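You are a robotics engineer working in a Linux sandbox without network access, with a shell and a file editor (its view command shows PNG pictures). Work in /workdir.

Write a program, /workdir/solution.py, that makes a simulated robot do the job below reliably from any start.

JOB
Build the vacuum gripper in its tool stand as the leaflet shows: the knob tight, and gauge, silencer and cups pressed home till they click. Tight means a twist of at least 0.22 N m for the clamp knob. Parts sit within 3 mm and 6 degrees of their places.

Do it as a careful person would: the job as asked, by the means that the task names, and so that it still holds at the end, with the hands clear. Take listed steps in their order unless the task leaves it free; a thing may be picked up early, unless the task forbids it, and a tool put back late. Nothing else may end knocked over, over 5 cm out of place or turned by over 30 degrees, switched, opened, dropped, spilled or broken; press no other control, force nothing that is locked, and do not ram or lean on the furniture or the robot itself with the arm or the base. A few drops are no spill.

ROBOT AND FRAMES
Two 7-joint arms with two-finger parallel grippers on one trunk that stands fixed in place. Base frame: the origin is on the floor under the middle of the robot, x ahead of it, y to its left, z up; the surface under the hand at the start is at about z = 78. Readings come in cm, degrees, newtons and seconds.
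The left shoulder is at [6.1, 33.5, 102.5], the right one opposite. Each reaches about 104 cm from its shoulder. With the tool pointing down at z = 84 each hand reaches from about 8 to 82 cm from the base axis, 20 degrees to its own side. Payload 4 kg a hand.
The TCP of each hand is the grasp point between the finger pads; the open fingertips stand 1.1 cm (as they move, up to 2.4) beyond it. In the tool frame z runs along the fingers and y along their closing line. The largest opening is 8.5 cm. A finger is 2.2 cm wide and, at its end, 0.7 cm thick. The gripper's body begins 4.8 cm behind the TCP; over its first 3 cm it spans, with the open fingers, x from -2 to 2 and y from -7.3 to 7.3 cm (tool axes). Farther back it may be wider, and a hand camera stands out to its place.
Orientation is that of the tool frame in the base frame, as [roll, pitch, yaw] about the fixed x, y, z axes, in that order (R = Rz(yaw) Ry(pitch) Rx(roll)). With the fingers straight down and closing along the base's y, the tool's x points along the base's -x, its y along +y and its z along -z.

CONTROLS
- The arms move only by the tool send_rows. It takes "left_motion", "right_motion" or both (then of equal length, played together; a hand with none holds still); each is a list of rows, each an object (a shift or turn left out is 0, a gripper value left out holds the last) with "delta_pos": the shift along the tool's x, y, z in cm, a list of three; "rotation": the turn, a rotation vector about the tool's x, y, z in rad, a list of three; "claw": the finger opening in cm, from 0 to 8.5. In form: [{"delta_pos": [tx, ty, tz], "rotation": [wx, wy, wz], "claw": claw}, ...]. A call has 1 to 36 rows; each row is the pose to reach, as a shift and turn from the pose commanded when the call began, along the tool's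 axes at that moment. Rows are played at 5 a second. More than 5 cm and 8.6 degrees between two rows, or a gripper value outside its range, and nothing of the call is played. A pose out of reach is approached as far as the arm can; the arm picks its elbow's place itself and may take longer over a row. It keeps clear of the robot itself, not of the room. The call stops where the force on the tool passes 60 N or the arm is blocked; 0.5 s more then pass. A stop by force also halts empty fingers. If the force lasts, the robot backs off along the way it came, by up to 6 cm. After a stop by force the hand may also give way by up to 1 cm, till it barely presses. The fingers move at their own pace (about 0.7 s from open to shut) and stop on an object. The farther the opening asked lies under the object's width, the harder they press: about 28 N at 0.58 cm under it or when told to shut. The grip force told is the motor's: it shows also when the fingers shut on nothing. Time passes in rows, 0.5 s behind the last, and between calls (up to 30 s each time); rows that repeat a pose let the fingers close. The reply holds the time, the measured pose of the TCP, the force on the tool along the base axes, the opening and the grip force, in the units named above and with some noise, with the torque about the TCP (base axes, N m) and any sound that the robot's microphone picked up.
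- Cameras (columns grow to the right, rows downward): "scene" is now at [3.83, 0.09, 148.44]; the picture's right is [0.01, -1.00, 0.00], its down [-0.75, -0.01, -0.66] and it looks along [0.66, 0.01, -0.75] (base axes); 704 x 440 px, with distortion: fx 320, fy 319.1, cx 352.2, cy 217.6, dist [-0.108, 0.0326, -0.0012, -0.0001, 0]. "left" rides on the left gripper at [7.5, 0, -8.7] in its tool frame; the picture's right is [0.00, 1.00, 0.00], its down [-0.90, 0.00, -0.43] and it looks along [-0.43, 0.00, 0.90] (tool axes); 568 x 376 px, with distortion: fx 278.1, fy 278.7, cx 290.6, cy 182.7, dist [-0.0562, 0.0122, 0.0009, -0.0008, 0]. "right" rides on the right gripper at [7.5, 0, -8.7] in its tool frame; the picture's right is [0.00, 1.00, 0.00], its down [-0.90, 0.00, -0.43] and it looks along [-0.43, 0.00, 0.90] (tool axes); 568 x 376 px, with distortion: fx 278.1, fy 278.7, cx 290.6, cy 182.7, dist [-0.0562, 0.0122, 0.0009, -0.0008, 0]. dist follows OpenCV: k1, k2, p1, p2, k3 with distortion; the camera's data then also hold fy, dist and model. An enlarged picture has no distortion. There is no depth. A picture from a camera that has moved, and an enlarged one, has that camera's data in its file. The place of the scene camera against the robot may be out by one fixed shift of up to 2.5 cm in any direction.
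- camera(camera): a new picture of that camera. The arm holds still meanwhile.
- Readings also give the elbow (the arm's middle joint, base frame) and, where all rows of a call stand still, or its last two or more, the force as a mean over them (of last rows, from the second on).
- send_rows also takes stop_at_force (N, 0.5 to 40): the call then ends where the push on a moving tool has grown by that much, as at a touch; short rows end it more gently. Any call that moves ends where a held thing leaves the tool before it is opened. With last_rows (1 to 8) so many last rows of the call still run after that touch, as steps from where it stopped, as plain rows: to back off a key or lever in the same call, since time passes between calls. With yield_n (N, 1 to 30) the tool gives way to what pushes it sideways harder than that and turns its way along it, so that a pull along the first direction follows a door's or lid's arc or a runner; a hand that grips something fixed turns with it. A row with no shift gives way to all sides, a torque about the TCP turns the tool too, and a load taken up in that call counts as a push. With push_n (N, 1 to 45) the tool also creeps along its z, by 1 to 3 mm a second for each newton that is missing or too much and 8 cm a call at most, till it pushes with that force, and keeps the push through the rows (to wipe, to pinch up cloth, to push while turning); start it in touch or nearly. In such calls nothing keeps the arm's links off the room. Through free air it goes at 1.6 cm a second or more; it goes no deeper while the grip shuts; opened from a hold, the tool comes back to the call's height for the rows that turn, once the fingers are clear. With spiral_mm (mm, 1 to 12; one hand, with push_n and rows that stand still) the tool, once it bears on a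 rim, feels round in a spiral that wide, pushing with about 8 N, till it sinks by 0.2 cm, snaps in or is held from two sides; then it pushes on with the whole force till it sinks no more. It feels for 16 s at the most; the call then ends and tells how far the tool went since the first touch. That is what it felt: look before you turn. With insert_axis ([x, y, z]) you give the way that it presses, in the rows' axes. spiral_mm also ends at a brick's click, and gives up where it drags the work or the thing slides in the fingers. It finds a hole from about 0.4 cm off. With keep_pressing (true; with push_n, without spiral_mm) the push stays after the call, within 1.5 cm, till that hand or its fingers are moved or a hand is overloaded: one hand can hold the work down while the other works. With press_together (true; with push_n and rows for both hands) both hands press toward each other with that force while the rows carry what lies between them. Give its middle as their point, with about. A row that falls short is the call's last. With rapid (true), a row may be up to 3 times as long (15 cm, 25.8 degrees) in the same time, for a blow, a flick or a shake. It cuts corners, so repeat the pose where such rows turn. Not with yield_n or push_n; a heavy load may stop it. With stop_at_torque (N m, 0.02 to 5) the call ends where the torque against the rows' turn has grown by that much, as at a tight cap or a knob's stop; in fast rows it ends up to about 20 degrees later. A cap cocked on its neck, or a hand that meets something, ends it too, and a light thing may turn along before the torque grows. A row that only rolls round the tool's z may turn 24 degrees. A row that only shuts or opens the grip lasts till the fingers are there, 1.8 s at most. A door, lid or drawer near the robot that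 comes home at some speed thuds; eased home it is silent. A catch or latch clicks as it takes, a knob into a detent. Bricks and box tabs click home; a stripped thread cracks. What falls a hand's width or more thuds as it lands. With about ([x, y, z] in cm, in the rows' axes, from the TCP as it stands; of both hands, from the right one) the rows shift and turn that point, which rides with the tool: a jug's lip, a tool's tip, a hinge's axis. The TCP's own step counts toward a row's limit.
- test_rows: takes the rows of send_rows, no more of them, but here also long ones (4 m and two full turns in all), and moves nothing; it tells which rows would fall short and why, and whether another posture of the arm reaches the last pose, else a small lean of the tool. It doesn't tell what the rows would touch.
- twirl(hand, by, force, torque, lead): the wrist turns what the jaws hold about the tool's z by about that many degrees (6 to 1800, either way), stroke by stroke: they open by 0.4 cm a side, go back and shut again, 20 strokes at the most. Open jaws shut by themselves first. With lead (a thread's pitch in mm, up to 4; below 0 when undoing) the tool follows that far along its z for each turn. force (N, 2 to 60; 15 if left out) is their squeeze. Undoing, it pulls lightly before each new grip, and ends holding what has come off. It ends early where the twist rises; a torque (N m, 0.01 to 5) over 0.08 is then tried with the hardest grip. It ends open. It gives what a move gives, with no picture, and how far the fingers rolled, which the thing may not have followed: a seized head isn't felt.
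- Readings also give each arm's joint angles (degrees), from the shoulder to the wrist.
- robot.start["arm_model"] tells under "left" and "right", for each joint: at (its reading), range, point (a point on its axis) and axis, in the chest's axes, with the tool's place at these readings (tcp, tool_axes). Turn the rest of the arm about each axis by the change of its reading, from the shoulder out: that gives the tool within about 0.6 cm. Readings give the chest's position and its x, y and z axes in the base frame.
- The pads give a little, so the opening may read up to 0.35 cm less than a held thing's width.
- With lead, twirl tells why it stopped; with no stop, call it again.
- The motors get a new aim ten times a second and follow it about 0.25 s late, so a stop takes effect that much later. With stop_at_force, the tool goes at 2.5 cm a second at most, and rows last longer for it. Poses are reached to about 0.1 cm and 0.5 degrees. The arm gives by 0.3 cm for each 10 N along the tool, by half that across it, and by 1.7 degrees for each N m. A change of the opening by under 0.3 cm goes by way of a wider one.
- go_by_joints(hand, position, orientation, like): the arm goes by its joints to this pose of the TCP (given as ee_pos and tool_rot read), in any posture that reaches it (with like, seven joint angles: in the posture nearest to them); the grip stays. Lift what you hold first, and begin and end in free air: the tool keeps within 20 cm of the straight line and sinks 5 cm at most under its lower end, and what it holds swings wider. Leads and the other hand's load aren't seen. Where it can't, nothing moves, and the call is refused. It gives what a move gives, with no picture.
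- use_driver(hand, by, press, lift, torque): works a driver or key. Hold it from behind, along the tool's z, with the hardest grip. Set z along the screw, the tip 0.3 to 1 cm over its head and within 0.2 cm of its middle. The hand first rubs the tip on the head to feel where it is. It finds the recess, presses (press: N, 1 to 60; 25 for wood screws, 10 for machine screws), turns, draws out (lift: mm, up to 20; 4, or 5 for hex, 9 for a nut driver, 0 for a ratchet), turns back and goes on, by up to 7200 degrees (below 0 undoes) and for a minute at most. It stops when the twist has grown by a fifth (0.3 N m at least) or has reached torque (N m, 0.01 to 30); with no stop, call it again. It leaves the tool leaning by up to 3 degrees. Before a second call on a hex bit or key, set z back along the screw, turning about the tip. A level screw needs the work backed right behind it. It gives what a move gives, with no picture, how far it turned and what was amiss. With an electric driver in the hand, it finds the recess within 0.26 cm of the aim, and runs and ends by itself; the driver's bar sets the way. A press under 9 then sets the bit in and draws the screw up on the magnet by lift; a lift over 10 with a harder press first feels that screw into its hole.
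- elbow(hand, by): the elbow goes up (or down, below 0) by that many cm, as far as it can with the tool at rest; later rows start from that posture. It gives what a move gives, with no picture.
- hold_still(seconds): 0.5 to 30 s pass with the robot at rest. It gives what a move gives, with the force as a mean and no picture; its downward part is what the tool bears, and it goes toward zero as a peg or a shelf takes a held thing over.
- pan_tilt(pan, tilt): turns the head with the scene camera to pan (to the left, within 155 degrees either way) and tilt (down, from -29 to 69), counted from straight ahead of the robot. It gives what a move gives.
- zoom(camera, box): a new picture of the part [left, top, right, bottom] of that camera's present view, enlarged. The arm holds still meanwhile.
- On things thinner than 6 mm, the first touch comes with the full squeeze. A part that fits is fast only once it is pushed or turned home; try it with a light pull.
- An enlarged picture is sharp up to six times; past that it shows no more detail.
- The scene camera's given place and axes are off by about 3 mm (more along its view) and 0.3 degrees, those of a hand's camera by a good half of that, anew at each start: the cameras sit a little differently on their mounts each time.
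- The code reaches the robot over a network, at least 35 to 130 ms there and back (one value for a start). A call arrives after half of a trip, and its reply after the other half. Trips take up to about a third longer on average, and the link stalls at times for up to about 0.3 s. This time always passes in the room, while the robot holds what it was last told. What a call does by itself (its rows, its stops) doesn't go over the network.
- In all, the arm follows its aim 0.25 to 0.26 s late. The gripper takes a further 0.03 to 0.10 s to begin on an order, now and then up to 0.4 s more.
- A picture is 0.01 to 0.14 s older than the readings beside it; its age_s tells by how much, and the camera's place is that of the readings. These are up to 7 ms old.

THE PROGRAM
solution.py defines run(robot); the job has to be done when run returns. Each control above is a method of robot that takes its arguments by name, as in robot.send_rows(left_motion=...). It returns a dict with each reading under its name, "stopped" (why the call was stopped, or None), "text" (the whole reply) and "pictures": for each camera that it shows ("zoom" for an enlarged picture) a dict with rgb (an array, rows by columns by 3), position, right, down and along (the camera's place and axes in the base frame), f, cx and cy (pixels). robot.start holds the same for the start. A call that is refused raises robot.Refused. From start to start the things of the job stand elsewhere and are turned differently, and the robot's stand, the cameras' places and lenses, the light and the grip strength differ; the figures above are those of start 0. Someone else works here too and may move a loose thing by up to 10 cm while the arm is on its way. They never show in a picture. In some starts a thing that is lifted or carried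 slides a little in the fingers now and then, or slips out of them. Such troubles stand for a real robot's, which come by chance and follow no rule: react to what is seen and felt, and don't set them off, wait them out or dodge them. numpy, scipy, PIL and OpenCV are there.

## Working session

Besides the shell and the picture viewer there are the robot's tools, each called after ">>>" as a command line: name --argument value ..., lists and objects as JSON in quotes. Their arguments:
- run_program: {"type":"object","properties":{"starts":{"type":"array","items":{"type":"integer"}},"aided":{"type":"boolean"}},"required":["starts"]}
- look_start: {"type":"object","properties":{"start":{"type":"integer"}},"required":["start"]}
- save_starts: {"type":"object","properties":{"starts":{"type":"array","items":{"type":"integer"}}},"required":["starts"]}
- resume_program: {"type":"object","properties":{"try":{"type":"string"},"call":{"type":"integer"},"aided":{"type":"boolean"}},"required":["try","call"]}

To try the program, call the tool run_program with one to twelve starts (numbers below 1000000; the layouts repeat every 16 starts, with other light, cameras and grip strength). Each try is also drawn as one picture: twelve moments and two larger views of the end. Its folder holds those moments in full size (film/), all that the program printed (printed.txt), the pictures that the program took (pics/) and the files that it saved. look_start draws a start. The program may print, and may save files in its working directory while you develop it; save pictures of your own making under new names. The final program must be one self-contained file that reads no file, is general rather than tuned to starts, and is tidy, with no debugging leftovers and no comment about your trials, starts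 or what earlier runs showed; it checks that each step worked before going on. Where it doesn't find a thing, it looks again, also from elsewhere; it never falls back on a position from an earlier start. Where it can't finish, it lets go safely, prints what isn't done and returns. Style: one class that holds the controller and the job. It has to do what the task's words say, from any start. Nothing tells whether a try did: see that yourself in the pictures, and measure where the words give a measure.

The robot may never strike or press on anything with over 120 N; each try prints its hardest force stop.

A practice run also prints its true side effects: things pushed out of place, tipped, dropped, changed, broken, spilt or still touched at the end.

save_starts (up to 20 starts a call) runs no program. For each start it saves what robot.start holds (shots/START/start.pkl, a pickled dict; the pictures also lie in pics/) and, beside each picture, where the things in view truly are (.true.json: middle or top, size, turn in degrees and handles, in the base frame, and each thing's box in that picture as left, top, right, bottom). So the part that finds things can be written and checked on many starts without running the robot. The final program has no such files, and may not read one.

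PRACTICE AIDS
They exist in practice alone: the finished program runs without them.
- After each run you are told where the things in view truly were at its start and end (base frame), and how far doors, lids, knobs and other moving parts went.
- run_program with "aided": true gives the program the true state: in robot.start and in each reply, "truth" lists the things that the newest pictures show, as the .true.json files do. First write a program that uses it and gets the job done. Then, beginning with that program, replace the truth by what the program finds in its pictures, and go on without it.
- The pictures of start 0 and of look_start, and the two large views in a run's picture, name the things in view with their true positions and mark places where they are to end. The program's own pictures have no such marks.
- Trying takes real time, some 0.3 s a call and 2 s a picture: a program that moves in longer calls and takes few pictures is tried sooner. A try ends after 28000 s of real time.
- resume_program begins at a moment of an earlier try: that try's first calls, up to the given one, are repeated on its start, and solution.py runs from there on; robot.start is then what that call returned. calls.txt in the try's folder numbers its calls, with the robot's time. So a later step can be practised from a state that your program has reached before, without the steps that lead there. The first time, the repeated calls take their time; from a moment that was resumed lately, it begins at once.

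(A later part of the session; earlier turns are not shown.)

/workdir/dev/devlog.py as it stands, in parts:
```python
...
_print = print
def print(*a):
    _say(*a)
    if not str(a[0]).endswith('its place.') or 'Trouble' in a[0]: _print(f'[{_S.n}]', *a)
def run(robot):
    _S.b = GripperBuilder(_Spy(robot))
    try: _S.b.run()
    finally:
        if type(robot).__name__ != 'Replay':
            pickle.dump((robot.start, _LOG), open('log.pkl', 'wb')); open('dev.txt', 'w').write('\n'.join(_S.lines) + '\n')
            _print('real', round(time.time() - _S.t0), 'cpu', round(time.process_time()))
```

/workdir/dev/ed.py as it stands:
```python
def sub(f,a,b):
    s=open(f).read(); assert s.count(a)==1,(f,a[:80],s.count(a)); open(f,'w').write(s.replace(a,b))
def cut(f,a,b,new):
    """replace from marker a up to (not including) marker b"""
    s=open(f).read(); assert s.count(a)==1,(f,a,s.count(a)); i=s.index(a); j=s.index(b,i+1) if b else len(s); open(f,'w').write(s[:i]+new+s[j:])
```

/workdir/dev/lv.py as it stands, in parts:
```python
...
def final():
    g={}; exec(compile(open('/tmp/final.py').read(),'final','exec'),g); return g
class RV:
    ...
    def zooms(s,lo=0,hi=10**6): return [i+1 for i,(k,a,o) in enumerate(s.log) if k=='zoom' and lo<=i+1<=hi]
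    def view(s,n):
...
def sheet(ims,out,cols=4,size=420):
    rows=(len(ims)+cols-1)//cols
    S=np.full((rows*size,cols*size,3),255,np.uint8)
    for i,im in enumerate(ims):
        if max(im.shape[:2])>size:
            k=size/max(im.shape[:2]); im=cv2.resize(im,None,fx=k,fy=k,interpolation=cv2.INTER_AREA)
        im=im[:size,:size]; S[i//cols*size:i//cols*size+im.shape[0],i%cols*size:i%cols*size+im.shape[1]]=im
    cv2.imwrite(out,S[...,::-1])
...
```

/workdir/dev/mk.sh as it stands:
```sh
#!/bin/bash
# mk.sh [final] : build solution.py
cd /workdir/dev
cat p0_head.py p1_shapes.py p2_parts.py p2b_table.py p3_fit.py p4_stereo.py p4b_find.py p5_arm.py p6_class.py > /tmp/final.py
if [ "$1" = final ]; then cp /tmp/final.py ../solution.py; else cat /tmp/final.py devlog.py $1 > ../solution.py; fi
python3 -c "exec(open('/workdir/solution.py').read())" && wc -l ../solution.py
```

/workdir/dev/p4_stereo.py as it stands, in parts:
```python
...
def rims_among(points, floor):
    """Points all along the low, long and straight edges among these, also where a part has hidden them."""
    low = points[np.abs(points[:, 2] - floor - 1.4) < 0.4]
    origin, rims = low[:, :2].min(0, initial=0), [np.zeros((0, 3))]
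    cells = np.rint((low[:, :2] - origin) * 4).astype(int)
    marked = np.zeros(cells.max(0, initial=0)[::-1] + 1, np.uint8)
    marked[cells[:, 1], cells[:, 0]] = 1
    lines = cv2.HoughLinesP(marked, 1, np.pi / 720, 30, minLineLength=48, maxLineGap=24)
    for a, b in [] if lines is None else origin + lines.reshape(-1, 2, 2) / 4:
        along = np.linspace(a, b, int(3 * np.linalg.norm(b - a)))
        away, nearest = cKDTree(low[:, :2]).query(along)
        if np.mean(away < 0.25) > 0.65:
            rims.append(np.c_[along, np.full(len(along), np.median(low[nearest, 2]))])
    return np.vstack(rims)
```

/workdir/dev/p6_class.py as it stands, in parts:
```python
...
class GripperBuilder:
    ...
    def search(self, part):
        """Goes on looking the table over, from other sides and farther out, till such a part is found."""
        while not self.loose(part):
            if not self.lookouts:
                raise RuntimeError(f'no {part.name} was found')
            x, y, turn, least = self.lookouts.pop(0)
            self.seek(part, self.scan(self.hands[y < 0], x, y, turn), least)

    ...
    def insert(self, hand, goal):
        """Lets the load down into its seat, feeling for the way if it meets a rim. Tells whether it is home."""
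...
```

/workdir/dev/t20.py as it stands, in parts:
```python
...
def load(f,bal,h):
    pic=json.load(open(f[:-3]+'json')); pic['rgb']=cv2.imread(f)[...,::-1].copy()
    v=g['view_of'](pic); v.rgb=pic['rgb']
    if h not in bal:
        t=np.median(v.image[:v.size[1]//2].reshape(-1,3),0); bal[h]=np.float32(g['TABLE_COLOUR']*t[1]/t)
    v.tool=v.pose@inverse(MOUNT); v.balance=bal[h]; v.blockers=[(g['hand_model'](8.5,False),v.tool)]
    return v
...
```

View /tmp/a.png

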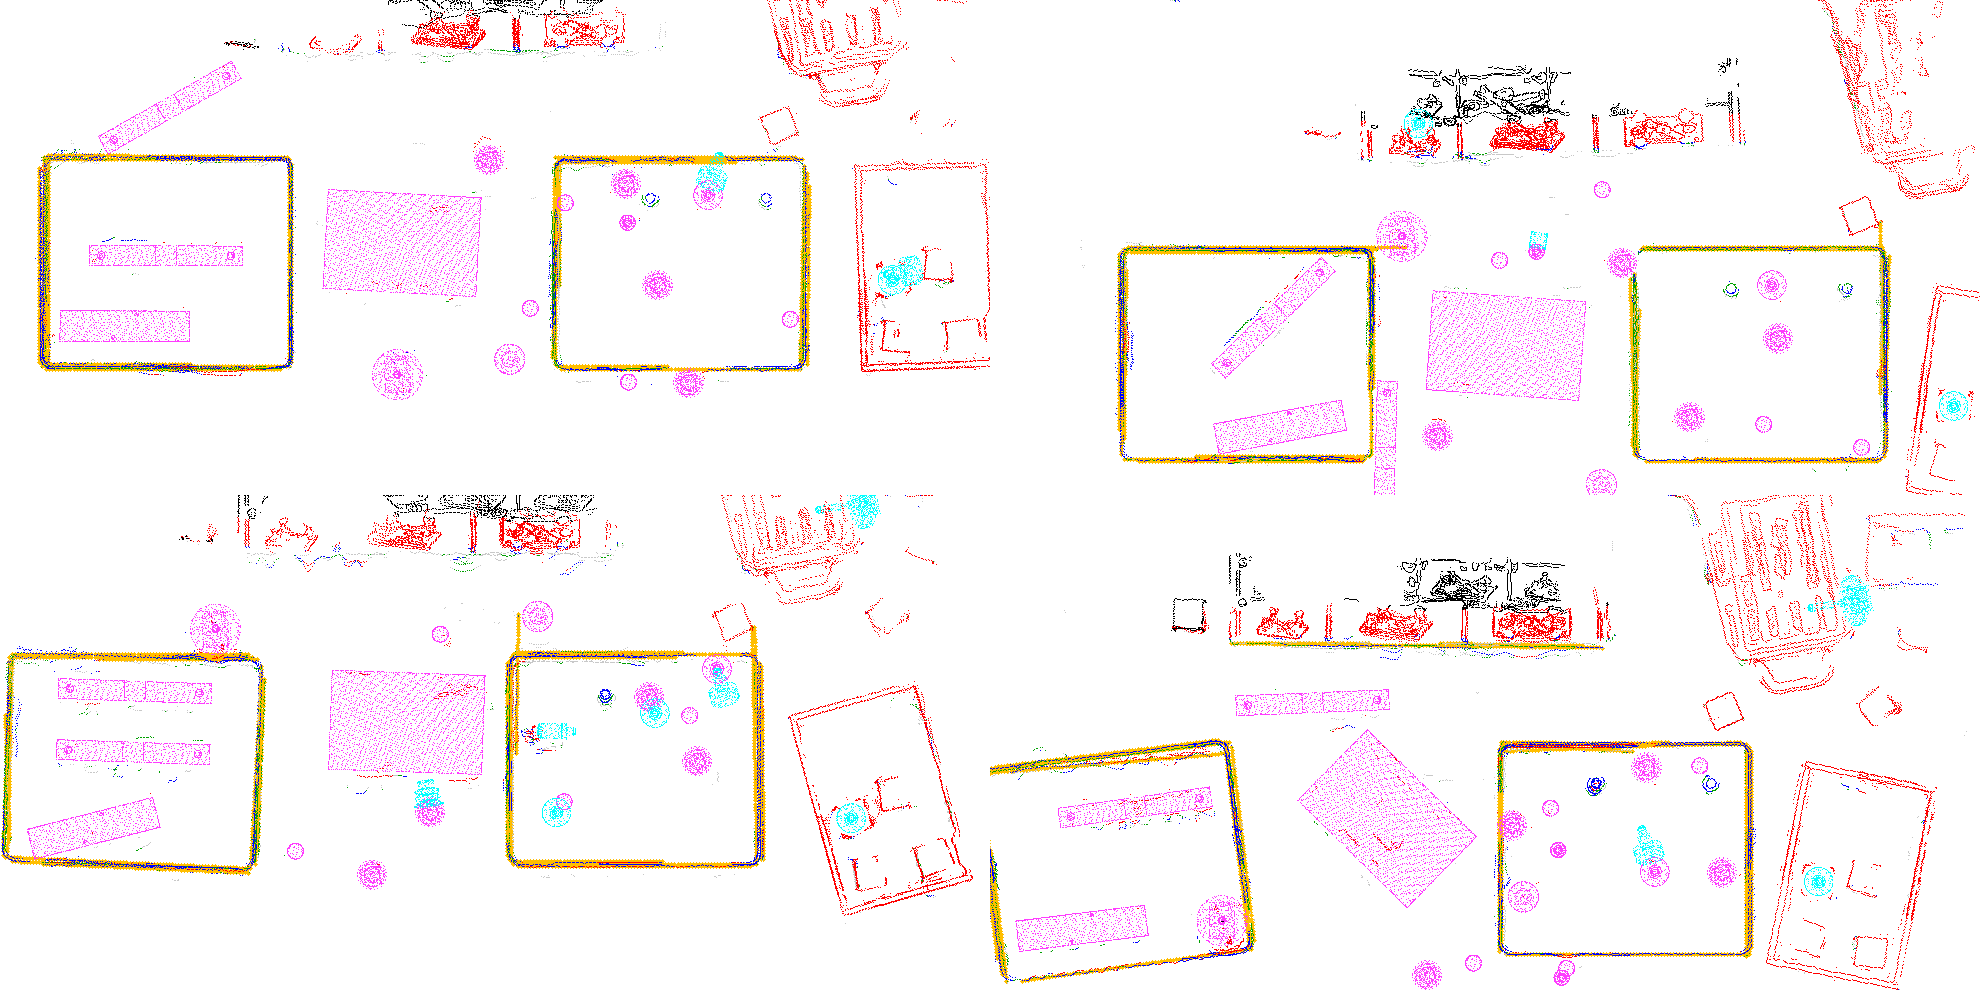

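```bash
cd /workdir/dev; python3 - <<'E'
from ed import *
f='p4_stereo.py'
sub(f,'''        if np.mean(away < 0.25) > 0.65:
            rims.append(np.c_[along, np.full(len(along), np.median(low[nearest, 2]))])
''','''        solid = np.flatnonzero(np.convolve(away < 0.25, np.ones(7), 'same') > 6.5)
        if len(solid) > 0.4 * len(along):
            along = along[max(solid[0] - 3, 0):solid[-1] + 4]
            rims.append(np.c_[along, np.full(len(along), np.median(low[nearest, 2]))])
''')
sub('devlog.py',"_print('real', round(time.time() - _S.t0), 'cpu', round(time.process_time()))","_print('real', round(time.time() - _S.t0), 'cpu', round(time.process_time()), 'MB', __import__('resource').getrusage(0).ru_maxrss // 1024)")
E
./mk.sh
```

```text
1673 ../solution.py
```

>>> run_program --starts '[128,130,131,132]'

```text
start 128: the program ran to its end; ended at 1048 s after 447 calls; force stops 0; side effects: none; picture: runs/020_start128/film.png
truly, at the start (base frame, cm): tool stand middle [67.0, -2.2, 78.8], turned -86.0 degrees; tool flange middle [77.9, 8.4, 81.4], turned -88.0 degrees; ejector block middle [58.8, 31.1, 79.9], turned -90.0 degrees; black cross arm middle [55.5, 10.1, 80.1], turned -4.0 degrees; orange cross arm middle [66.6, 26.5, 80.5], turned -90.0 degrees; spacer sleeve middle [73.5, -15.1, 78.9], turned 43.0 degrees; spacer sleeve middle [64.6, -23.1, 79.3], turned -20.0 degrees; spacer sleeve middle [56.3, -33.6, 79.3], turned -44.0 degrees; spacer sleeve middle [60.3, -39.1, 79.3], turned -24.0 degrees; clamp knob middle [79.0, -9.3, 78.9], turned 74.0 degrees; vacuum gauge middle [67.9, -41.8, 80.4], turned -14.0 degrees; bronze silencer middle [52.9, -27.4, 80.1], turned -94.0 degrees; suction cup middle [51.3, -10.6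, 79.3], turned 97.0 degrees; suction cup middle [64.3, -17.9, 79.7], turned -109.0 degrees; suction cup middle [70.1, -33.1, 79.7], turned 115.0 degrees; suction cup middle [52.9, -40.9, 79.5], turned -136.0 degrees
truly, at the end (base frame, cm): tool stand middle [67.0, -2.2, 78.8], turned -86.0 degrees; tool flange middle [67.0, -2.2, 82.2], turned -86.0 degrees; ejector block middle [67.1, -2.2, 81.7], turned -86.0 degrees; black cross arm middle [67.1, -2.2, 84.7], turned -39.0 degrees; orange cross arm middle [67.1, -2.2, 84.7], turned -130.0 degrees; spacer sleeve middle [71.7, 3.4, 84.9], turned 170.0 degrees; spacer sleeve middle [61.5, 2.3, 84.9], turned 2.0 degrees; spacer sleeve middle [72.7, -6.8, 84.9], turned -24.0 degrees; clamp knob middle [67.0, -2.2, 84.9], turned 38.0 degrees; vacuum gauge middle [66.6, 3.4, 83.6], turned -84.0 degrees; bronze silencer middle [67.5, -7.8, 83.7], turned 5.0 degrees; suction cup middle [62.5, -7.7, 87.2], turned 147.0 degrees; suction cup middle [72.7, -6.8, 87.2], turned -104.0 degrees; suction cup middle [61.5, 2.3, 87.2], turned 31.0 degrees; suction cup middle [71.7, 3.3, 87.2], turned -11.0 degrees; orange wooden block middle [56.8, -54.1, 80.2], turned -6.0 degrees
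[172] Trouble: the orange cross arm was not gripped.
[447] The vacuum gripper is built.
real 1132 cpu 255 MB 235

start 130: the program ran to its end; ended at 1025 s after 432 calls; force stops 0; side effects: none; picture: runs/020_start130/film.png
truly, at the start (base frame, cm): tool stand middle [66.3, 8.0, 78.8], turned -90.0 degrees; tool flange middle [55.1, 7.4, 81.4], turned -40.0 degrees; ejector block middle [58.8, 41.1, 79.9], turned -90.0 degrees; black cross arm middle [81.1, 28.3, 80.1], turned -75.0 degrees; orange cross arm middle [67.3, 25.8, 80.5], turned 4.0 degrees; spacer sleeve middle [77.0, 15.9, 78.9], turned -114.0 degrees; spacer sleeve middle [60.3, -22.2, 79.3], turned -71.0 degrees; spacer sleeve middle [57.9, -9.0, 79.3], turned 126.0 degrees; spacer sleeve middle [55.5, -30.8, 79.3], turned -174.0 degrees; clamp knob middle [56.2, -2.2, 78.9], turned 76.0 degrees; vacuum gauge middle [53.2, -18.2, 80.0], turned 129.0 degrees; bronze silencer middle [80.7, -0.7, 80.1], turned -61.0 degrees; suction cup middle [52.8, 16.1, 79.3], turned -67.0 degrees; suction cup middle [77.3, 9.2, 79.3], turned 109.0 degrees; suction cup middle [71.5, -23.7, 79.7], turned -105.0 degrees; suction cup middle [52.9, -11.2, 79.5], turned 176.0 degrees
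truly, at the end (base frame, cm): tool stand middle [66.3, 8.0, 78.8], turned -90.0 degrees; tool flange middle [66.3, 8.0, 82.2], turned 90.0 degrees; ejector block middle [66.3, 8.1, 81.7], turned -90.0 degrees; black cross arm middle [66.3, 8.0, 84.7], turned -43.0 degrees; orange cross arm middle [66.3, 8.0, 84.7], turned -135.0 degrees; spacer sleeve middle [71.4, 13.2, 84.9], turned -143.0 degrees; spacer sleeve middle [61.1, 13.0, 84.9], turned -144.0 degrees; spacer sleeve middle [61.3, 2.9, 84.9], turned 142.0 degrees; spacer sleeve middle [71.6, 3.1, 84.9], turned 79.0 degrees; clamp knob middle [66.3, 8.0, 84.9], turned 79.0 degrees; vacuum gauge middle [66.3, 13.7, 83.6], turned -91.0 degrees; bronze silencer middle [66.3, 2.5, 83.7], turned -63.0 degrees; suction cup middle [61.1, 13.0, 87.2], turned 9.0 degrees; suction cup middle [71.5, 3.1, 87.2], turned 96.0 degrees; suction cup middle [61.3, 2.9, 87.2], turned -89.0 degrees; suction cup middle [71.4, 13.1, 87.2], turned -129.0 degrees
[168] Trouble: the orange cross arm is not where it was seen.
[432] The vacuum gripper is built.
real 1110 cpu 259 MB 220

start 131: the program ran to its end; ended at 964 s after 416 calls; force stops 0; side effects: none; picture: runs/020_start131/film.png
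truly, at the start (base frame, cm): tool stand middle [64.4, -2.7, 78.8], turned -99.0 degrees; tool flange middle [84.1, 25.9, 81.4], turned -23.0 degrees; ejector block middle [53.6, 32.7, 79.9], turned -99.0 degrees; black cross arm middle [68.3, 26.5, 80.5], turned -90.0 degrees; orange cross arm middle [61.6, 26.5, 80.5], turned -90.0 degrees; spacer sleeve middle [66.0, -31.8, 79.3], turned -30.0 degrees; spacer sleeve middle [50.8, 2.2, 78.9], turned -5.0 degrees; spacer sleeve middle [52.5, -25.3, 79.3], turned 47.0 degrees; spacer sleeve middle [55.7, -43.2, 79.3], turned -50.0 degrees; clamp knob middle [50.9, 7.5, 78.9], turned 146.0 degrees; vacuum gauge middle [71.2, -22.1, 80.4], turned -54.0 degrees; bronze silencer middle [65.4, -19.2, 80.5], turned 158.0 degrees; suction cup middle [71.1, -27.8, 79.7], turned -89.0 degrees; suction cup middle [50.5, -32.9, 79.7], turned 25.0 degrees; suction cup middle [59.6, -27.6, 79.7], turned -17.0 degrees; suction cup middle [66.2, -42.1, 79.7], turned 170.0 degrees
truly, at the end (base frame, cm): tool stand middle [64.4, -2.7, 78.8], turned -99.0 degrees; tool flange middle [64.4, -2.7, 82.2], turned -100.0 degrees; ejector block middle [64.4, -2.7, 81.7], turned -100.0 degrees; black cross arm middle [64.4, -2.8, 84.7], turned 126.0 degrees; orange cross arm middle [64.4, -2.8, 84.7], turned -145.0 degrees; spacer sleeve middle [60.3, 3.1, 84.9], turned 6.0 degrees; spacer sleeve middle [68.6, -8.7, 84.9], turned -29.0 degrees; spacer sleeve middle [58.5, -6.9, 84.9], turned -51.0 degrees; spacer sleeve middle [70.4, 1.4, 84.9], turned 119.0 degrees; clamp knob middle [64.4, -2.7, 84.9], turned 134.0 degrees; vacuum gauge middle [65.4, 2.8, 83.6], turned -99.0 degrees; bronze silencer middle [63.5, -8.3, 83.7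], turned -146.0 degrees; suction cup middle [70.3, 1.3, 87.2], turned -9.0 degrees; suction cup middle [60.2, 3.1, 87.2], turned 121.0 degrees; suction cup middle [58.5, -6.9, 87.2], turned 138.0 degrees; suction cup middle [68.6, -8.6, 87.2], turned -125.0 degrees
[416] The vacuum gripper is built.
real 1049 cpu 230 MB 234

start 132: the program ran to its end; ended at 1048 s after 438 calls; force stops 0; side effects: none; picture: runs/020_start132/film.png
truly, at the start (base frame, cm): tool stand middle [66.5, -3.0, 78.8], turned 9.0 degrees; tool flange middle [83.4, 17.0, 81.4], turned 1.0 degrees; ejector block middle [58.8, 26.1, 79.9], turned -90.0 degrees; black cross arm middle [52.3, -4.0, 80.1], turned 97.0 degrees; orange cross arm middle [69.1, 13.9, 80.5], turned -142.0 degrees; spacer sleeve middle [64.7, -25.9, 79.3], turned 90.0 degrees; spacer sleeve middle [65.3, -14.4, 78.9], turned 73.0 degrees; spacer sleeve middle [52.9, -31.7, 78.9], turned -133.0 degrees; spacer sleeve middle [75.9, -26.6, 79.3], turned -65.0 degrees; clamp knob middle [58.5, -13.7, 78.9], turned 140.0 degrees; vacuum gauge middle [65.0, -39.7, 80.4], turned -55.0 degrees; bronze silencer middle [56.7, -37.1, 80.5], turned -99.0 degrees; suction cup middle [79.8, -6.3, 79.4], turned 101.0 degrees; suction cup middle [77.3, -16.9, 79.3], turned 117.0 degrees; suction cup middle [63.3, -31.5, 79.7], turned 154.0 degrees; suction cup middle [62.4, -46.4, 79.7], turned -122.0 degrees
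truly, at the end (base frame, cm): tool stand middle [66.5, -3.0, 78.8], turned 9.0 degrees; tool flange middle [66.5, -3.0, 82.2], turned 10.0 degrees; ejector block middle [66.6, -3.0, 81.7], turned 10.0 degrees; black cross arm middle [66.6, -3.0, 84.7], turned 55.0 degrees; orange cross arm middle [66.6, -3.0, 84.7], turned -36.0 degrees; spacer sleeve middle [62.5, -8.8, 84.9], turned -19.0 degrees; spacer sleeve middle [60.8, 1.2, 84.9], turned -168.0 degrees; spacer sleeve middle [72.5, -7.3, 84.9], turned -81.0 degrees; spacer sleeve middle [70.8, 2.9, 84.9], turned -71.0 degrees; clamp knob middle [66.5, -3.0, 84.9], turned 76.0 degrees; vacuum gauge middle [61.0, -4.0, 83.6], turned 10.0 degrees; bronze silencer middle [72.1, -2.1, 83.7], turned -110.0 degrees; suction cup middle [70.7, 2.9, 87.2], turned 111.0 degrees; suction cup middle [72.4, -7.3, 87.2], turned 156.0 degrees; suction cup middle [62.5, -8.9, 87.2], turned 133.0 degrees; suction cup middle [60.8, 1.2, 87.2], turned 111.0 degrees
[438] The vacuum gripper is built.
real 1127 cpu 254 MB 250
```

View /workdir/runs/020_start128/film.png

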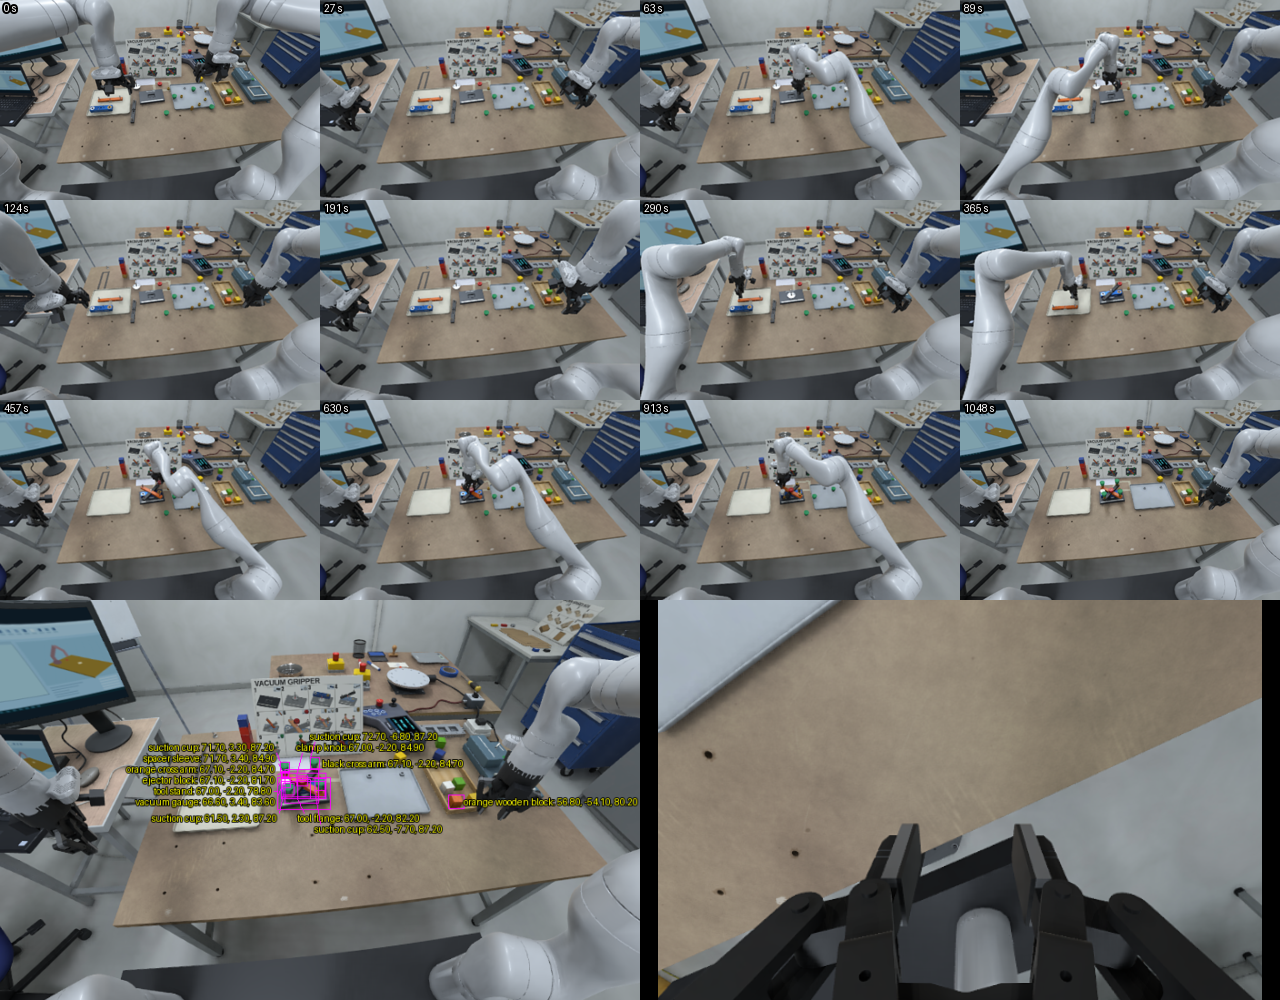

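```bash
cd /workdir; cat > dev/rep.sh <<'E'
#!/bin/bash
# rep.sh NNN : digest of a batch
for d in /workdir/runs/$1_*; do echo "== $d"; python3 - $d <<'P'
import sys,re
L=open(sys.argv[1]+'/dev.txt').read().splitlines()
for i,l in enumerate(L):
    m=re.search(r' m(\d\.\d\d) c(\d\.\d\d)',l)
    odd=('Trouble' in l or 'SHORT' in l or 'TABLE' in l or 'insert False' in l or 'spiral' in l or 'moved.' in l or 'calib False' in l or ('heard' in l and 'snap' not in l) or (m and float(m[1])<0.65))
    g=re.search(r'grip \[([^\]]*)\] \[([^\]]*)\] \[([^\]]*)\]',l)
    if g and (max(abs(float(x)) for x in g[1].split())>0.3 or max(abs(float(x)) for x in g[2].split())>3 or max(float(x) for x in g[3].split())<0.6): odd=True
    e=re.search(r'seat error \[([^\]]*)\]',l)
    if e and max(abs(float(x)) for x in e[1].split())>0.2: odd=True
    p=re.search(r'plan \w+ \w+ c([\d.]+)',l)
    if p and float(p[1])>28: odd=True
    if odd: print(l[:170])
print('snaps',sum('snap' in l for l in L),'twirl',[re.search(r"rolled': ([\d.]+)",l)[1] for l in L if 'twirl' in l and 'rolled' in l],'sleeves',sum('sleeve is in' in l for l in L))
P
done
E
chmod +x dev/rep.sh; dev/rep.sh 020
```

```text
== /workdir/runs/020_start128
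[172 367s] Trouble: the orange cross arm was not gripped.
[199 420s] plan knob right c50.8 hold(0, 0, 1.5) take [78.2 -9.4 81.4] y-165 lean[  5. -20.] -> TABLE [48.1 -0.7 81.4] y-85 lean[20.  2.] (5.7s)
[206 441s] plan knob right c39.1 hold(0, 0, 1.2) take [78.6 -9.  80.9] y150 lean[ -7. -13.] -> TABLE [42.3 -0.3 80.8] y-50 lean[11. 10.] (3.6s)
snaps 6 twirl ['800.0', '750.0', '636.0'] sleeves 4
== /workdir/runs/020_start130
[115 273s]   grip [-0.07 -0.02  0.42] [-0.   0.8  2.9] [0.66 0.92 0.92] w 0.8 23.0
[143 322s] plan black left c33.2 hold(-4.3, 0, 0.9) take [81.8 24.7 81.2] y104 lean[-16. -15.] -> seat [68.9  5.5 85.8] y135 lean[-14. -14.] (5.0s)
[148 334s] plan black left c28.3 hold(-4.3, 0, 0.9) take [81.9 24.3 81.1] y105 lean[ -7. -12.] -> seat [69.1  5.3 85.7] y135 lean[-7. -7.] (3.7s)
[156 350s]   grip [-0.01 -0.03 -0.  ] [ 0.  -0.  -0.2] [0.42 0.46 0.49 0.46 0.48 0.37 0.53] w 2.28 22.9
[168 377s]   locate orange [66.4  25.26 77.81] y0.2 t1.7 moved [-0.93 -0.58 -0.55] m0.13 c0.11
[168 377s] Trouble: the orange cross arm is not where it was seen.
snaps 6 twirl ['800.0', '770.0', '615.0'] sleeves 4
== /workdir/runs/020_start131
[120 274s] plan block left c36.0 hold(0, 0, 1.5) take [53.5 32.8 81.3] y81 lean[0. 0.] -> seat [64.4 -2.7 83. ] y-99 lean[0. 0.] (6.8s)
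[231 655s]   seat error [-0.01  0.09  0.26] y-0.0 t0.0
[251 690s]   seat error [-0.13  0.11  0.21] y-164.1 t1.5
snaps 6 twirl ['800.0', '740.0', '637.0'] sleeves 4
== /workdir/runs/020_start132
[166 365s] plan orange right c34.0 hold(-7.2, 0, 3.0) take [63.4  9.4 82.7] y-52 lean[ 0. -0.] -> TABLE [35.7  7.1 82.4] y-170 lean[0. 0.] (6.6s)
[171 379s] plan orange right c34.1 hold(-7.2, 0, 3.0) take [63.5  9.5 82.7] y-52 lean[ 0. -0.] -> TABLE [26.2 -2.5 82.4] y-70 lean[0. 0.] (6.6s)
[328 848s] plan sleeve right c30.3 hold(0, 0, 1.4) take [ 51.6 -31.7  81.3] y0 lean[ -0. -35.] -> seat [71.6 -8.3 87.2] y54 lean[ 28. -21.] (7.7s)
[334 867s] plan sleeve right c32.5 hold(0, 0, 1.4) take [ 51.6 -31.7  81.2] y0 lean[  0. -35.] -> seat [71.6 -8.3 87.2] y54 lean[ 28. -21.] (9.8s)
snaps 6 twirl ['800.0', '800.0', '589.0'] sleeves 4
```

```bash
cd /workdir; grep -h "orange" runs/020_start128/dev.txt runs/020_start130/dev.txt | grep -v "host\|survey" | cut -c1-150 | sed 's/recovered.*\(orange[^;]*\).*/recovered \1/' | head -16
```

```text
[161 350s] plan orange left c5.6 hold(-4.3, 0, 0.9) take [66.6 22.2 81. ] y90 lean[-0.  0.] -> seat [64.3 -5.5 85.2] y50 lean[0. 0.] (0.4s)
[166 356s]   locate orange [66.62 26.45 78.42] y89.9 t0.0 moved [ 0.04 -0.04  0.07] m0.90 c0.79
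[166 356s] plan orange left c5.2 hold(-4.3, 0, 0.9) take [66.6 22.2 81. ] y90 lean[-0.  0.] -> seat [64.3 -5.5 85.2] y50 lean[0. 0.] (0.4s)
[172 367s] Trouble: the orange cross arm was not gripped.
[179 376s] recovered knob [79. -9.] t0 1.72; sleeve [ 73. -15.] t0 1.67; sleeve [ 60. -39.] t0 1.67; sleeve [ 56. -34.] t0 1.64; sleeve [ 65. -23.] t0
[179 376s] plan orange left c14.9 hold(-4.3, 0, 0.9) take [59.9 24.5 81.3] y88 lean[10.  5.] -> seat [64.1 -5.7 85.5] y50 lean[ 8. -6.] (2.2s)
[184 393s]   locate orange [59.94 29.02 78.45] y88.5 t0.0 moved [ 0.06 -0.03  0.06] m0.92 c0.78
[184 393s] plan orange left c13.9 hold(-4.3, 0, 0.9) take [60.  24.6 81.3] y88 lean[5. 5.] -> seat [64.2 -5.6 85.5] y50 lean[ 4. -3.] (2.0s)
[199 420s]   locate orange [67.11 -2.19 82.54] y50.1 t0.0 moved [-0.02  0.02 -0.03] m0.90 c0.79
[199 420s] The orange cross arm is in its place.
[163 368s] plan orange left c20.0 hold(-2.8, 0, 0.9) take [64.8 26.  81.4] y-177 lean[-11.   9.] -> seat [64.6  6.2 85.7] y-134 lean[-7.  7.] (3.4s)
[168 377s]   locate orange [66.4  25.26 77.81] y0.2 t1.7 moved [-0.93 -0.58 -0.55] m0.13 c0.11
[168 377s] Trouble: the orange cross arm is not where it was seen.
[176 399s] recovered cup [53. 16.] t0 1.72; sleeve [77. 16.] t0 1.69; knob [56. -2.] t0 1.69; sleeve [58. -9.] t0 1.68; gauge [ 53. -18.] t0 1.68; sle
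[176 399s] plan orange left c4.2 hold(4.3, 0, 0.9) take [71.1 35.8 80.9] y-176 lean[-0. -0.] -> seat [69.3 11.1 85.2] y-134 lean[0. 0.] (0.4s)
[182 421s]   locate orange [66.9  35.42 78.48] y4.2 t0.0 moved [ 0.03 -0.06  0.26] m0.92 c0.73
```

>>> run_program --starts '[134,135,136,138]'

```text
start 134: the program ran to its end; ended at 837 s after 369 calls; force stops 0; side effects: none; picture: runs/021_start134/film.png
truly, at the start (base frame, cm): tool stand middle [62.9, 2.7, 78.8], turned -89.0 degrees; tool flange middle [51.1, 3.3, 81.4], turned -24.0 degrees; ejector block middle [51.1, 36.4, 79.9], turned 90.0 degrees; black cross arm middle [77.9, 32.8, 80.1], turned 110.0 degrees; orange cross arm middle [70.8, 14.7, 80.1], turned -1.0 degrees; spacer sleeve middle [46.6, -8.0, 78.9], turned 180.0 degrees; spacer sleeve middle [62.5, -8.6, 78.9], turned 72.0 degrees; spacer sleeve middle [57.3, -35.9, 79.3], turned -44.0 degrees; spacer sleeve middle [50.5, -33.6, 79.3], turned -40.0 degrees; clamp knob middle [72.3, 5.5, 78.9], turned 89.0 degrees; vacuum gauge middle [58.4, -23.1, 80.4], turned 96.0 degrees; bronze silencer middle [51.4, -4.3, 80.1], turned -123.0 degrees; suction cup middle [76.2, -18.6, 79.3], turned -43.0 degrees; suction cup middle [77.1, -3.7, 79.3], turned 159.0 degrees; suction cup middle [58.3, -14.0, 79.7], turned -71.0 degrees; suction cup middle [69.3, -29.6, 79.7], turned -30.0 degrees
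truly, at the end (base frame, cm): tool stand middle [62.9, 2.7, 78.8], turned -89.0 degrees; tool flange middle [63.0, 2.7, 82.2], turned 91.0 degrees; ejector block middle [52.8, 36.3, 79.9], turned 90.0 degrees; black cross arm middle [78.0, 32.8, 80.1], turned 108.0 degrees; orange cross arm middle [70.8, 14.7, 80.1], turned -1.0 degrees; spacer sleeve middle [46.6, -8.0, 78.9], turned 180.0 degrees; spacer sleeve middle [62.5, -8.6, 78.9], turned 72.0 degrees; spacer sleeve middle [57.3, -35.9, 79.3], turned -44.0 degrees; spacer sleeve middle [50.5, -33.6, 79.3], turned -40.0 degrees; clamp knob middle [72.3, 5.5, 78.9], turned 89.0 degrees; vacuum gauge middle [58.4, -23.1, 80.4], turned 96.0 degrees; bronze silencer middle [51.4, -4.3, 80.1], turned -123.0 degrees; suction cup middle [76.2, -18.6, 79.3], turned -43.0 degrees; suction cup middle [77.1, -3.7, 79.3], turned 159.0 degrees; suction cup middle [58.3, -14.0, 79.7], turned -71.0 degrees; suction cup middle [69.3, -29.6, 79.7], turned -30.0 degrees
[143] Trouble: the ejector block was not gripped.
[163] Trouble: the ejector block was not gripped.
[182] Trouble: the ejector block was not gripped.
[201] Trouble: the ejector block was not gripped.
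[220] Trouble: the ejector block was not gripped.
[240] Trouble: the ejector block was not gripped.
[260] Trouble: the ejector block was not gripped.
[279] Trouble: the ejector block was not gripped.
[300] Trouble: the ejector block was not gripped.
[319] Trouble: the ejector block was not gripped.
[339] Trouble: the ejector block was not gripped.
[359] Trouble: the ejector block was not gripped.
[367] Trouble: the ejector block could not be put in.
[369] Not done: ejector block, black cross arm, orange cross arm, clamp knob, vacuum gauge, silencer, spacer sleeve, spacer sleeve, spacer sleeve, spacer sleeve, suction cup, suction cup, suction cup, suction cup.
real 735 cpu 232 MB 226

start 135: the program ran to its end; ended at 1298 s after 453 calls; force stops 0; side effects: none; picture: runs/021_start135/film.png
truly, at the start (base frame, cm): tool stand middle [64.7, -1.7, 78.8], turned -103.0 degrees; tool flange middle [77.4, 13.6, 81.4], turned 61.0 degrees; ejector block middle [52.1, 30.5, 79.9], turned -91.0 degrees; black cross arm middle [66.5, 25.6, 80.5], turned -91.0 degrees; orange cross arm middle [58.1, 24.2, 80.5], turned 86.0 degrees; spacer sleeve middle [75.7, -21.8, 78.9], turned -89.0 degrees; spacer sleeve middle [77.8, -13.1, 78.9], turned 176.0 degrees; spacer sleeve middle [51.8, -38.4, 79.3], turned 15.0 degrees; spacer sleeve middle [51.7, -23.1, 79.3], turned 8.0 degrees; clamp knob middle [53.6, -11.1, 78.9], turned -169.0 degrees; vacuum gauge middle [68.3, -34.3, 80.4], turned -11.0 degrees; bronze silencer middle [76.1, -2.1, 80.1], turned 108.0 degrees; suction cup middle [49.7, 3.3, 79.3], turned 17.0 degrees; suction cup middle [66.0, -17.9, 79.7], turned 98.0 degrees; suction cup middle [53.8, -30.2, 79.7], turned 43.0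 degrees; suction cup middle [58.1, -21.9, 79.7], turned -131.0 degrees
truly, at the end (base frame, cm): tool stand middle [64.7, -1.7, 78.8], turned -103.0 degrees; tool flange middle [64.7, -1.7, 82.2], turned 78.0 degrees; ejector block middle [64.7, -1.7, 81.7], turned -103.0 degrees; black cross arm middle [64.7, -1.7, 84.7], turned 121.0 degrees; orange cross arm middle [64.7, -1.7, 84.7], turned 31.0 degrees; spacer sleeve middle [75.7, -21.8, 78.9], turned -89.0 degrees; spacer sleeve middle [77.8, -13.1, 78.9], turned 176.0 degrees; spacer sleeve middle [51.8, -38.4, 79.3], turned 15.0 degrees; spacer sleeve middle [51.7, -23.1, 79.3], turned 8.0 degrees; clamp knob middle [64.7, -1.7, 84.9], turned -20.0 degrees; vacuum gauge middle [62.2, -32.6, 79.9], turned 173.0 degrees; bronze silencer middle [76.1, -2.1, 80.1], turned 108.0 degrees; suction cup middle [49.7, 3.3, 79.3], turned 17.0 degrees; suction cup middle [66.0, -17.9, 79.7], turned 98.0 degrees; suction cup middle [53.8, -30.2, 79.7], turned 43.0 degrees; suction cup middle [58.1, -21.9, 79.7], turned -131.0 degrees
[224] Trouble: the vacuum gauge was not gripped.
[238] Trouble: the vacuum gauge is not where it was seen.
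[252] Trouble: the vacuum gauge is not where it was seen.
[264] Trouble: the vacuum gauge is not where it was seen.
[265] Trouble: the right arm cannot reach [ 45. -33. 111.].
[281] Trouble: no way was found to move the vacuum gauge.
[294] Trouble: the vacuum gauge is not where it was seen.
[331] Trouble: the vacuum gauge is not where it was seen.
[350] Trouble: the vacuum gauge is not where it was seen.
[357] Trouble: no way was found to move the vacuum gauge.
[385] Trouble: the vacuum gauge is not where it was seen.
[428] Trouble: the vacuum gauge is not where it was seen.
[442] Trouble: the vacuum gauge is not where it was seen.
[451] Trouble: the vacuum gauge could not be put in.
[453] Not done: vacuum gauge, silencer, spacer sleeve, spacer sleeve, spacer sleeve, spacer sleeve, suction cup, suction cup, suction cup, suction cup.
real 1372 cpu 533 MB 276

start 136: the program crashed; ended at 86 s after 49 calls; force stops 0; side effects: none; picture: runs/021_start136/film.png
truly, at the start (base frame, cm): tool stand middle [58.9, 1.6, 78.8], turned 25.0 degrees; tool flange middle [54.8, 17.3, 81.8], turned -90.0 degrees; ejector block middle [55.1, 29.8, 79.9], turned -110.0 degrees; black cross arm middle [68.3, 26.5, 80.5], turned -90.0 degrees; orange cross arm middle [61.6, 26.5, 80.5], turned -90.0 degrees; spacer sleeve middle [62.2, -29.3, 79.3], turned -149.0 degrees; spacer sleeve middle [48.2, -10.0, 78.9], turned -51.0 degrees; spacer sleeve middle [50.6, -42.1, 79.3], turned 91.0 degrees; spacer sleeve middle [60.9, -34.3, 79.3], turned 98.0 degrees; clamp knob middle [74.5, 3.7, 79.0], turned 176.0 degrees; vacuum gauge middle [67.0, -22.4, 80.4], turned 103.0 degrees; bronze silencer middle [57.1, -29.2, 80.5], turned 103.0 degrees; suction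 cup middle [64.3, -12.4, 79.3], turned 128.0 degrees; suction cup middle [78.5, -20.0, 79.3], turned -42.0 degrees; suction cup middle [66.1, -34.8, 79.7], turned -127.0 degrees; suction cup middle [71.2, -29.2, 79.7], turned 101.0 degrees
truly, at the end (base frame, cm): tool stand middle [61.2, -3.1, 78.8], turned 12.0 degrees; tool flange middle [54.8, 17.3, 81.8], turned -90.0 degrees; ejector block middle [55.1, 29.8, 79.9], turned -110.0 degrees; black cross arm middle [68.3, 26.5, 80.5], turned -90.0 degrees; orange cross arm middle [61.6, 26.5, 80.5], turned -90.0 degrees; spacer sleeve middle [62.2, -29.3, 79.3], turned -149.0 degrees; spacer sleeve middle [48.2, -10.0, 78.9], turned -51.0 degrees; spacer sleeve middle [60.9, -34.3, 79.3], turned 98.0 degrees; clamp knob middle [74.5, 3.7, 79.0], turned 176.0 degrees; vacuum gauge middle [67.0, -22.4, 80.4], turned 103.0 degrees; bronze silencer middle [57.1, -29.2, 80.5], turned 103.0 degrees; suction cup middle [64.3, -12.4, 79.3], turned 128.0 degrees; suction cup middle [78.5, -20.0, 79.3], turned -42.0 degrees; suction cup middle [66.1, -34.8, 79.7], turned -127.0 degrees; suction cup middle [71.2, -29.2, 79.7], turned 101.0 degrees; target sheet middle [82.4, 1.6, 78.0]
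real 78 cpu 22 MB 177
Traceback (most recent call last):
  File "solution.py", line 1669, in run
    try: _S.b.run()
         ~~~~~~~~^^
  File "solution.py", line 1599, in run
    self.attempt(self.build)
    ~~~~~~~~~~~~^^^^^^^^^^^^
  File "solution.py", line 1583, in attempt
    step(*arguments)
    ~~~~^^^^^^^^^^^^
  File "solution.py", line 1590, in build
    self.survey()
    ~~~~~~~~~~~^^
  File "solution.py", line 1639, in new
    t = time.process_time(); out = old(self, *a, **k); _S.dt = time.process_time() - t
                                   ~~~^^^^^^^^^^^^^^^
  File "solution.py", line 1137, in survey
    self.digest(self.scan(self.hands[y < 0], x, y, turn), [STAND], 0.8)
                          ~~~~~~~~~~^^^^^^^
TypeError: list indices must be integers or slices, not numpy.bool

start 138: the program ran to its end; ended at 1346 s after 630 calls; force stops 0; side effects: none; picture: runs/021_start138/film.png
truly, at the start (base frame, cm): tool stand middle [69.0, 6.4, 78.8], turned 98.0 degrees; tool flange middle [47.9, 15.2, 81.4], turned 43.0 degrees; ejector block middle [58.8, 36.1, 79.9], turned -90.0 degrees; black cross arm middle [73.3, 31.5, 80.5], turned -90.0 degrees; orange cross arm middle [66.6, 31.5, 80.5], turned -90.0 degrees; spacer sleeve middle [76.3, -26.3, 79.3], turned 150.0 degrees; spacer sleeve middle [51.3, -12.4, 78.9], turned 134.0 degrees; spacer sleeve middle [60.6, -34.6, 79.3], turned -149.0 degrees; spacer sleeve middle [52.9, -29.1, 78.9], turned -47.0 degrees; clamp knob middle [57.7, 0.1, 78.9], turned 33.0 degrees; vacuum gauge middle [68.5, -24.5, 80.4], turned 119.0 degrees; bronze silencer middle [62.8, -16.6, 80.5], turned -26.0 degrees; suction cup middle [64.9, -6.9, 79.3], turned -41.0 degrees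; suction cup middle [54.9, -7.3, 79.3], turned -169.0 degrees; suction cup middle [73.0, -15.3, 79.7], turned 42.0 degrees; suction cup middle [61.1, -27.3, 79.7], turned -168.0 degrees
truly, at the end (base frame, cm): tool stand middle [69.0, 6.4, 78.8], turned 98.0 degrees; tool flange middle [69.0, 6.4, 82.2], turned 97.0 degrees; ejector block middle [69.1, 6.4, 81.7], turned 97.0 degrees; black cross arm middle [69.0, 6.4, 84.7], turned -39.0 degrees; orange cross arm middle [69.0, 6.5, 84.7], turned -130.0 degrees; spacer sleeve middle [74.6, 1.9, 84.9], turned 91.0 degrees; spacer sleeve middle [63.5, 11.0, 84.9], turned 171.0 degrees; spacer sleeve middle [64.4, 1.0, 84.9], turned -145.0 degrees; spacer sleeve middle [73.7, 11.9, 84.9], turned -25.0 degrees; clamp knob middle [69.0, 6.4, 84.9], turned 162.0 degrees; vacuum gauge middle [69.8, 0.9, 83.6], turned 96.0 degrees; bronze silencer middle [68.4, 12.0, 83.7], turned -29.0 degrees; suction cup middle [64.4, 1.0, 87.2], turned 99.0 degrees; suction cup middle [63.4, 11.0, 87.2], turned 122.0 degrees; suction cup middle [69.8, -13.7, 79.7], turned 123.0 degrees; suction cup middle [73.7, 12.0, 87.2], turned 64.0 degrees
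[333] Trouble: the right hand did not arrive at [73. 11. 91.].
[335] Trouble: the right arm cannot reach [36. -0. 85.].
[337] Trouble: the right arm cannot reach [38. -1. 85.].
[339] Trouble: the right arm cannot reach [36.  1. 85.].
[341] Trouble: the right arm cannot reach [38.  0. 85.].
[343] Trouble: the right arm cannot reach [43. -1. 85.].
[345] Trouble: the right arm cannot reach [43.  0. 85.].
[408] Trouble: the right arm cannot reach [ 61. -27.  89.].
[423] Trouble: the suction cup is not where it was seen.
[439] Trouble: the right arm cannot reach [65. -7. 88.].
[460] Trouble: the right arm cannot reach [64.  1. 92.].
[481] Trouble: the right arm cannot reach [37. -0. 88.].
[497] Trouble: the right arm cannot reach [37. -0. 88.].
[534] Trouble: the suction cup is not where it was seen.
[562] Trouble: no way was found to move the suction cup.
[570] Trouble: no way was found to move the suction cup.
[578] Trouble: no way was found to move the suction cup.
[586] Trouble: no way was found to move the suction cup.
[594] Trouble: no way was found to move the suction cup.
[602] Trouble: no way was found to move the suction cup.
[610] Trouble: no way was found to move the suction cup.
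[618] Trouble: no way was found to move the suction cup.
[626] Trouble: the suction cup could not be put in.
[630] Not done: suction cup.
real 1281 cpu 321 MB 241
```

```bash
cd /workdir; sed -n 12,32p runs/021_start134/dev.txt | cut -c1-170; python3 - <<'E'
import pickle,numpy as np
st,L=pickle.load(open('/workdir/runs/021_start134/log.pkl','rb'))
for n in list(range(138,144))+list(range(159,164))+list(range(356,360)):
    k,a,o=L[n-1]
    if 'left_ee_pos' in o: print(n,k,{q:v for q,v in a.items() if 'motion' not in q},o['left_ee_pos'],o['left_tool_rot'],o['left_contact_force'],o['left_width'],o['left_gripper_force'],o['stopped'])
E
```

```text
[106 225s] elbow {'hand': 'right', 'by': 25} ->  {}
[114 240s]   grip [-0.4   0.01  1.5 ] [ 0.1  8.6 -0.1] [0.18 0.51 0.64] w 0.81 39.9
[114 240s]   host stand [-0.07  0.   -0.  ] [ 0.  -0.  -0.1] 0.95
[114 240s] plan flange right c1.2 hold(0, 0, 3.8) take [51.2  3.3 83.1] y-24 lean[0. 0.] -> seat [62.9  1.9 85.4] y91 lean[9. 0.] (0.0s)
[118 251s]   grip [-0.01  0.    0.  ] [0.  0.1 0.7] [0.62 0.57 0.52] w 0.81 39.6
[118 251s]   host stand [ 0.   -0.02  0.  ] [0. 0. 0.] 0.95
[121 254s] send_rows {'push_n': 9} ->  {}
[123 257s] send_rows {'push_n': 9, 'spiral_mm': 3} ->  {'the right tool went since the first touch': [0.07, 0.28, -0.35]}
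[123 275s]   insert True err [0.06 0.37 0.08] F [-4.9  5.1  5.8] calls 5
[128 279s]   locate flange [62.97  2.68 78.69] y-89.0 t0.0 moved [ 0.07 -0.08 -0.1 ] m0.98 c0.92
[128 279s]   host stand [0.14 0.02 0.  ] [ 0.  0. -0.] 0.93
[128 279s]   seat error [-0.06  0.05 -0.1 ] y0.3 t0.0
[128 279s] The tool flange is in its place.
[128 279s] plan block left c24.1 hold(3, 0, 1.5) take [50.9 39.1 81.5] y92 lean[ 15. -10.] -> seat [62.9  0.  83.4] y-89 lean[-15.  -0.] (2.9s)
[131 290s] elbow {'hand': 'left', 'by': 25} ->  {}
[136 296s]   locate block [51.18 36.34 78.46] y90.5 t0.0 moved [ 0.01 -0.06  0.09] m0.90 c0.52
[136 296s] plan block left c18.6 hold(3, 0, 1.5) take [50.9 39.2 81.5] y91 lean[  5. -10.] -> seat [63.  -0.2 83.3] y-89 lean[-5. -0.] (2.4s)
[137 296s] elbow {'hand': 'left', 'by': 25} ->  {}
[143 316s] Trouble: the ejector block was not gripped.
[150 324s] recovered sleeve [ 57. -36.] t0 1.73; sleeve [47. -8.] t0 1.72; sleeve [62. -9.] t0 1.71; cup [ 58. -14.] t0 1.70; gauge [ 58. -23.] t0 1.67; knob [72.  5.] t0
[150 324s] plan block left c1.2 hold(0, 0, 1.5) take [51.2 36.3 81.3] y-89 lean[ 0. -0.] -> seat [63.   2.7 83. ] y91 lean[0. 0.] (0.2s)
139 send_rows {} [49.72, 38.47, 88.52] [-169.9, 5.1, -88.6] [0.1, 0.3, 0.0] 4.42 0.1 None
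140 send_rows {'stop_at_force': 5} [50.95, 39.17, 81.55] [-169.9, 4.6, -88.6] [0.4, 0.8, 0.5] 4.42 0.0 None
141 send_rows {} [50.99, 39.2, 81.61] [-170.2, 4.7, -88.9] [-1.0, -0.2, 2.4] 3.94 39.7 None
142 send_rows {} [50.96, 39.1, 81.56] [-169.7, 4.7, -88.4] [0.8, -0.3, 0.3] 4.34 0.1 None
143 send_rows {} [49.75, 38.64, 88.41] [-169.6, 4.7, -88.4] [0.7, 0.1, 0.1] 4.34 0.0 None
159 send_rows {} [51.39, 36.66, 88.27] [179.8, -0.2, 90.0] [-1.0, 0.1, 0.1] 4.31 0.0 None
160 send_rows {'stop_at_force': 5} [51.39, 36.43, 81.34] [179.8, -0.2, 90.0] [-0.4, -0.1, -0.7] 4.31 0.0 None
161 send_rows {} [51.36, 36.42, 81.37] [179.8, -0.2, 90.0] [-0.5, 0.5, -0.8] 3.69 39.4 None
162 send_rows {} [51.36, 36.42, 81.37] [179.8, -0.2, 90.0] [-0.6, -0.1, -0.3] 4.35 0.0 None
163 send_rows {} [51.35, 36.43, 88.15] [179.8, -0.2, 89.9] [-0.9, 0.0, -0.2] 4.35 0.1 None
356 send_rows {'stop_at_force': 5} [52.68, 39.38, 81.34] [-179.9, 0.0, 89.8] [-0.8, 1.1, -0.2] 4.38 0.2 None
357 send_rows {} [52.68, 39.38, 81.37] [-179.9, -0.1, 89.7] [-0.5, 1.2, 0.3] 3.69 39.2 None
358 send_rows {} [52.68, 39.38, 81.37] [-179.9, -0.1, 89.7] [-0.4, 1.0, -0.1] 4.36 0.1 None
359 send_rows {} [52.75, 39.35, 88.39] [180.0, -0.1, 89.7] [0.5, 0.5, 0.1] 4.36 0.1 None
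```

```bash
cd /workdir/dev; cat > /tmp/q.py <<'E'
import sys; sys.path.insert(0,'/workdir/dev')
from lv import *
g=final(); r=RV(g,'021_start134')
zs=r.zooms(108,120)+r.zooms(130,160)
print(zs)
sheet([r.view(n).rgb for n in zs[:9]],'/tmp/a.png',3,568)
E
python3 /tmp/q.py; python3 -c "
import cv2; a=cv2.imread('/tmp/a.png'); import numpy as np
cv2.imwrite('/tmp/a.png',np.vstack([a[i*568:i*568+378] for i in range(3)]))"
```

```text
[114, 118, 134, 136, 146, 148, 150, 154, 156]
```

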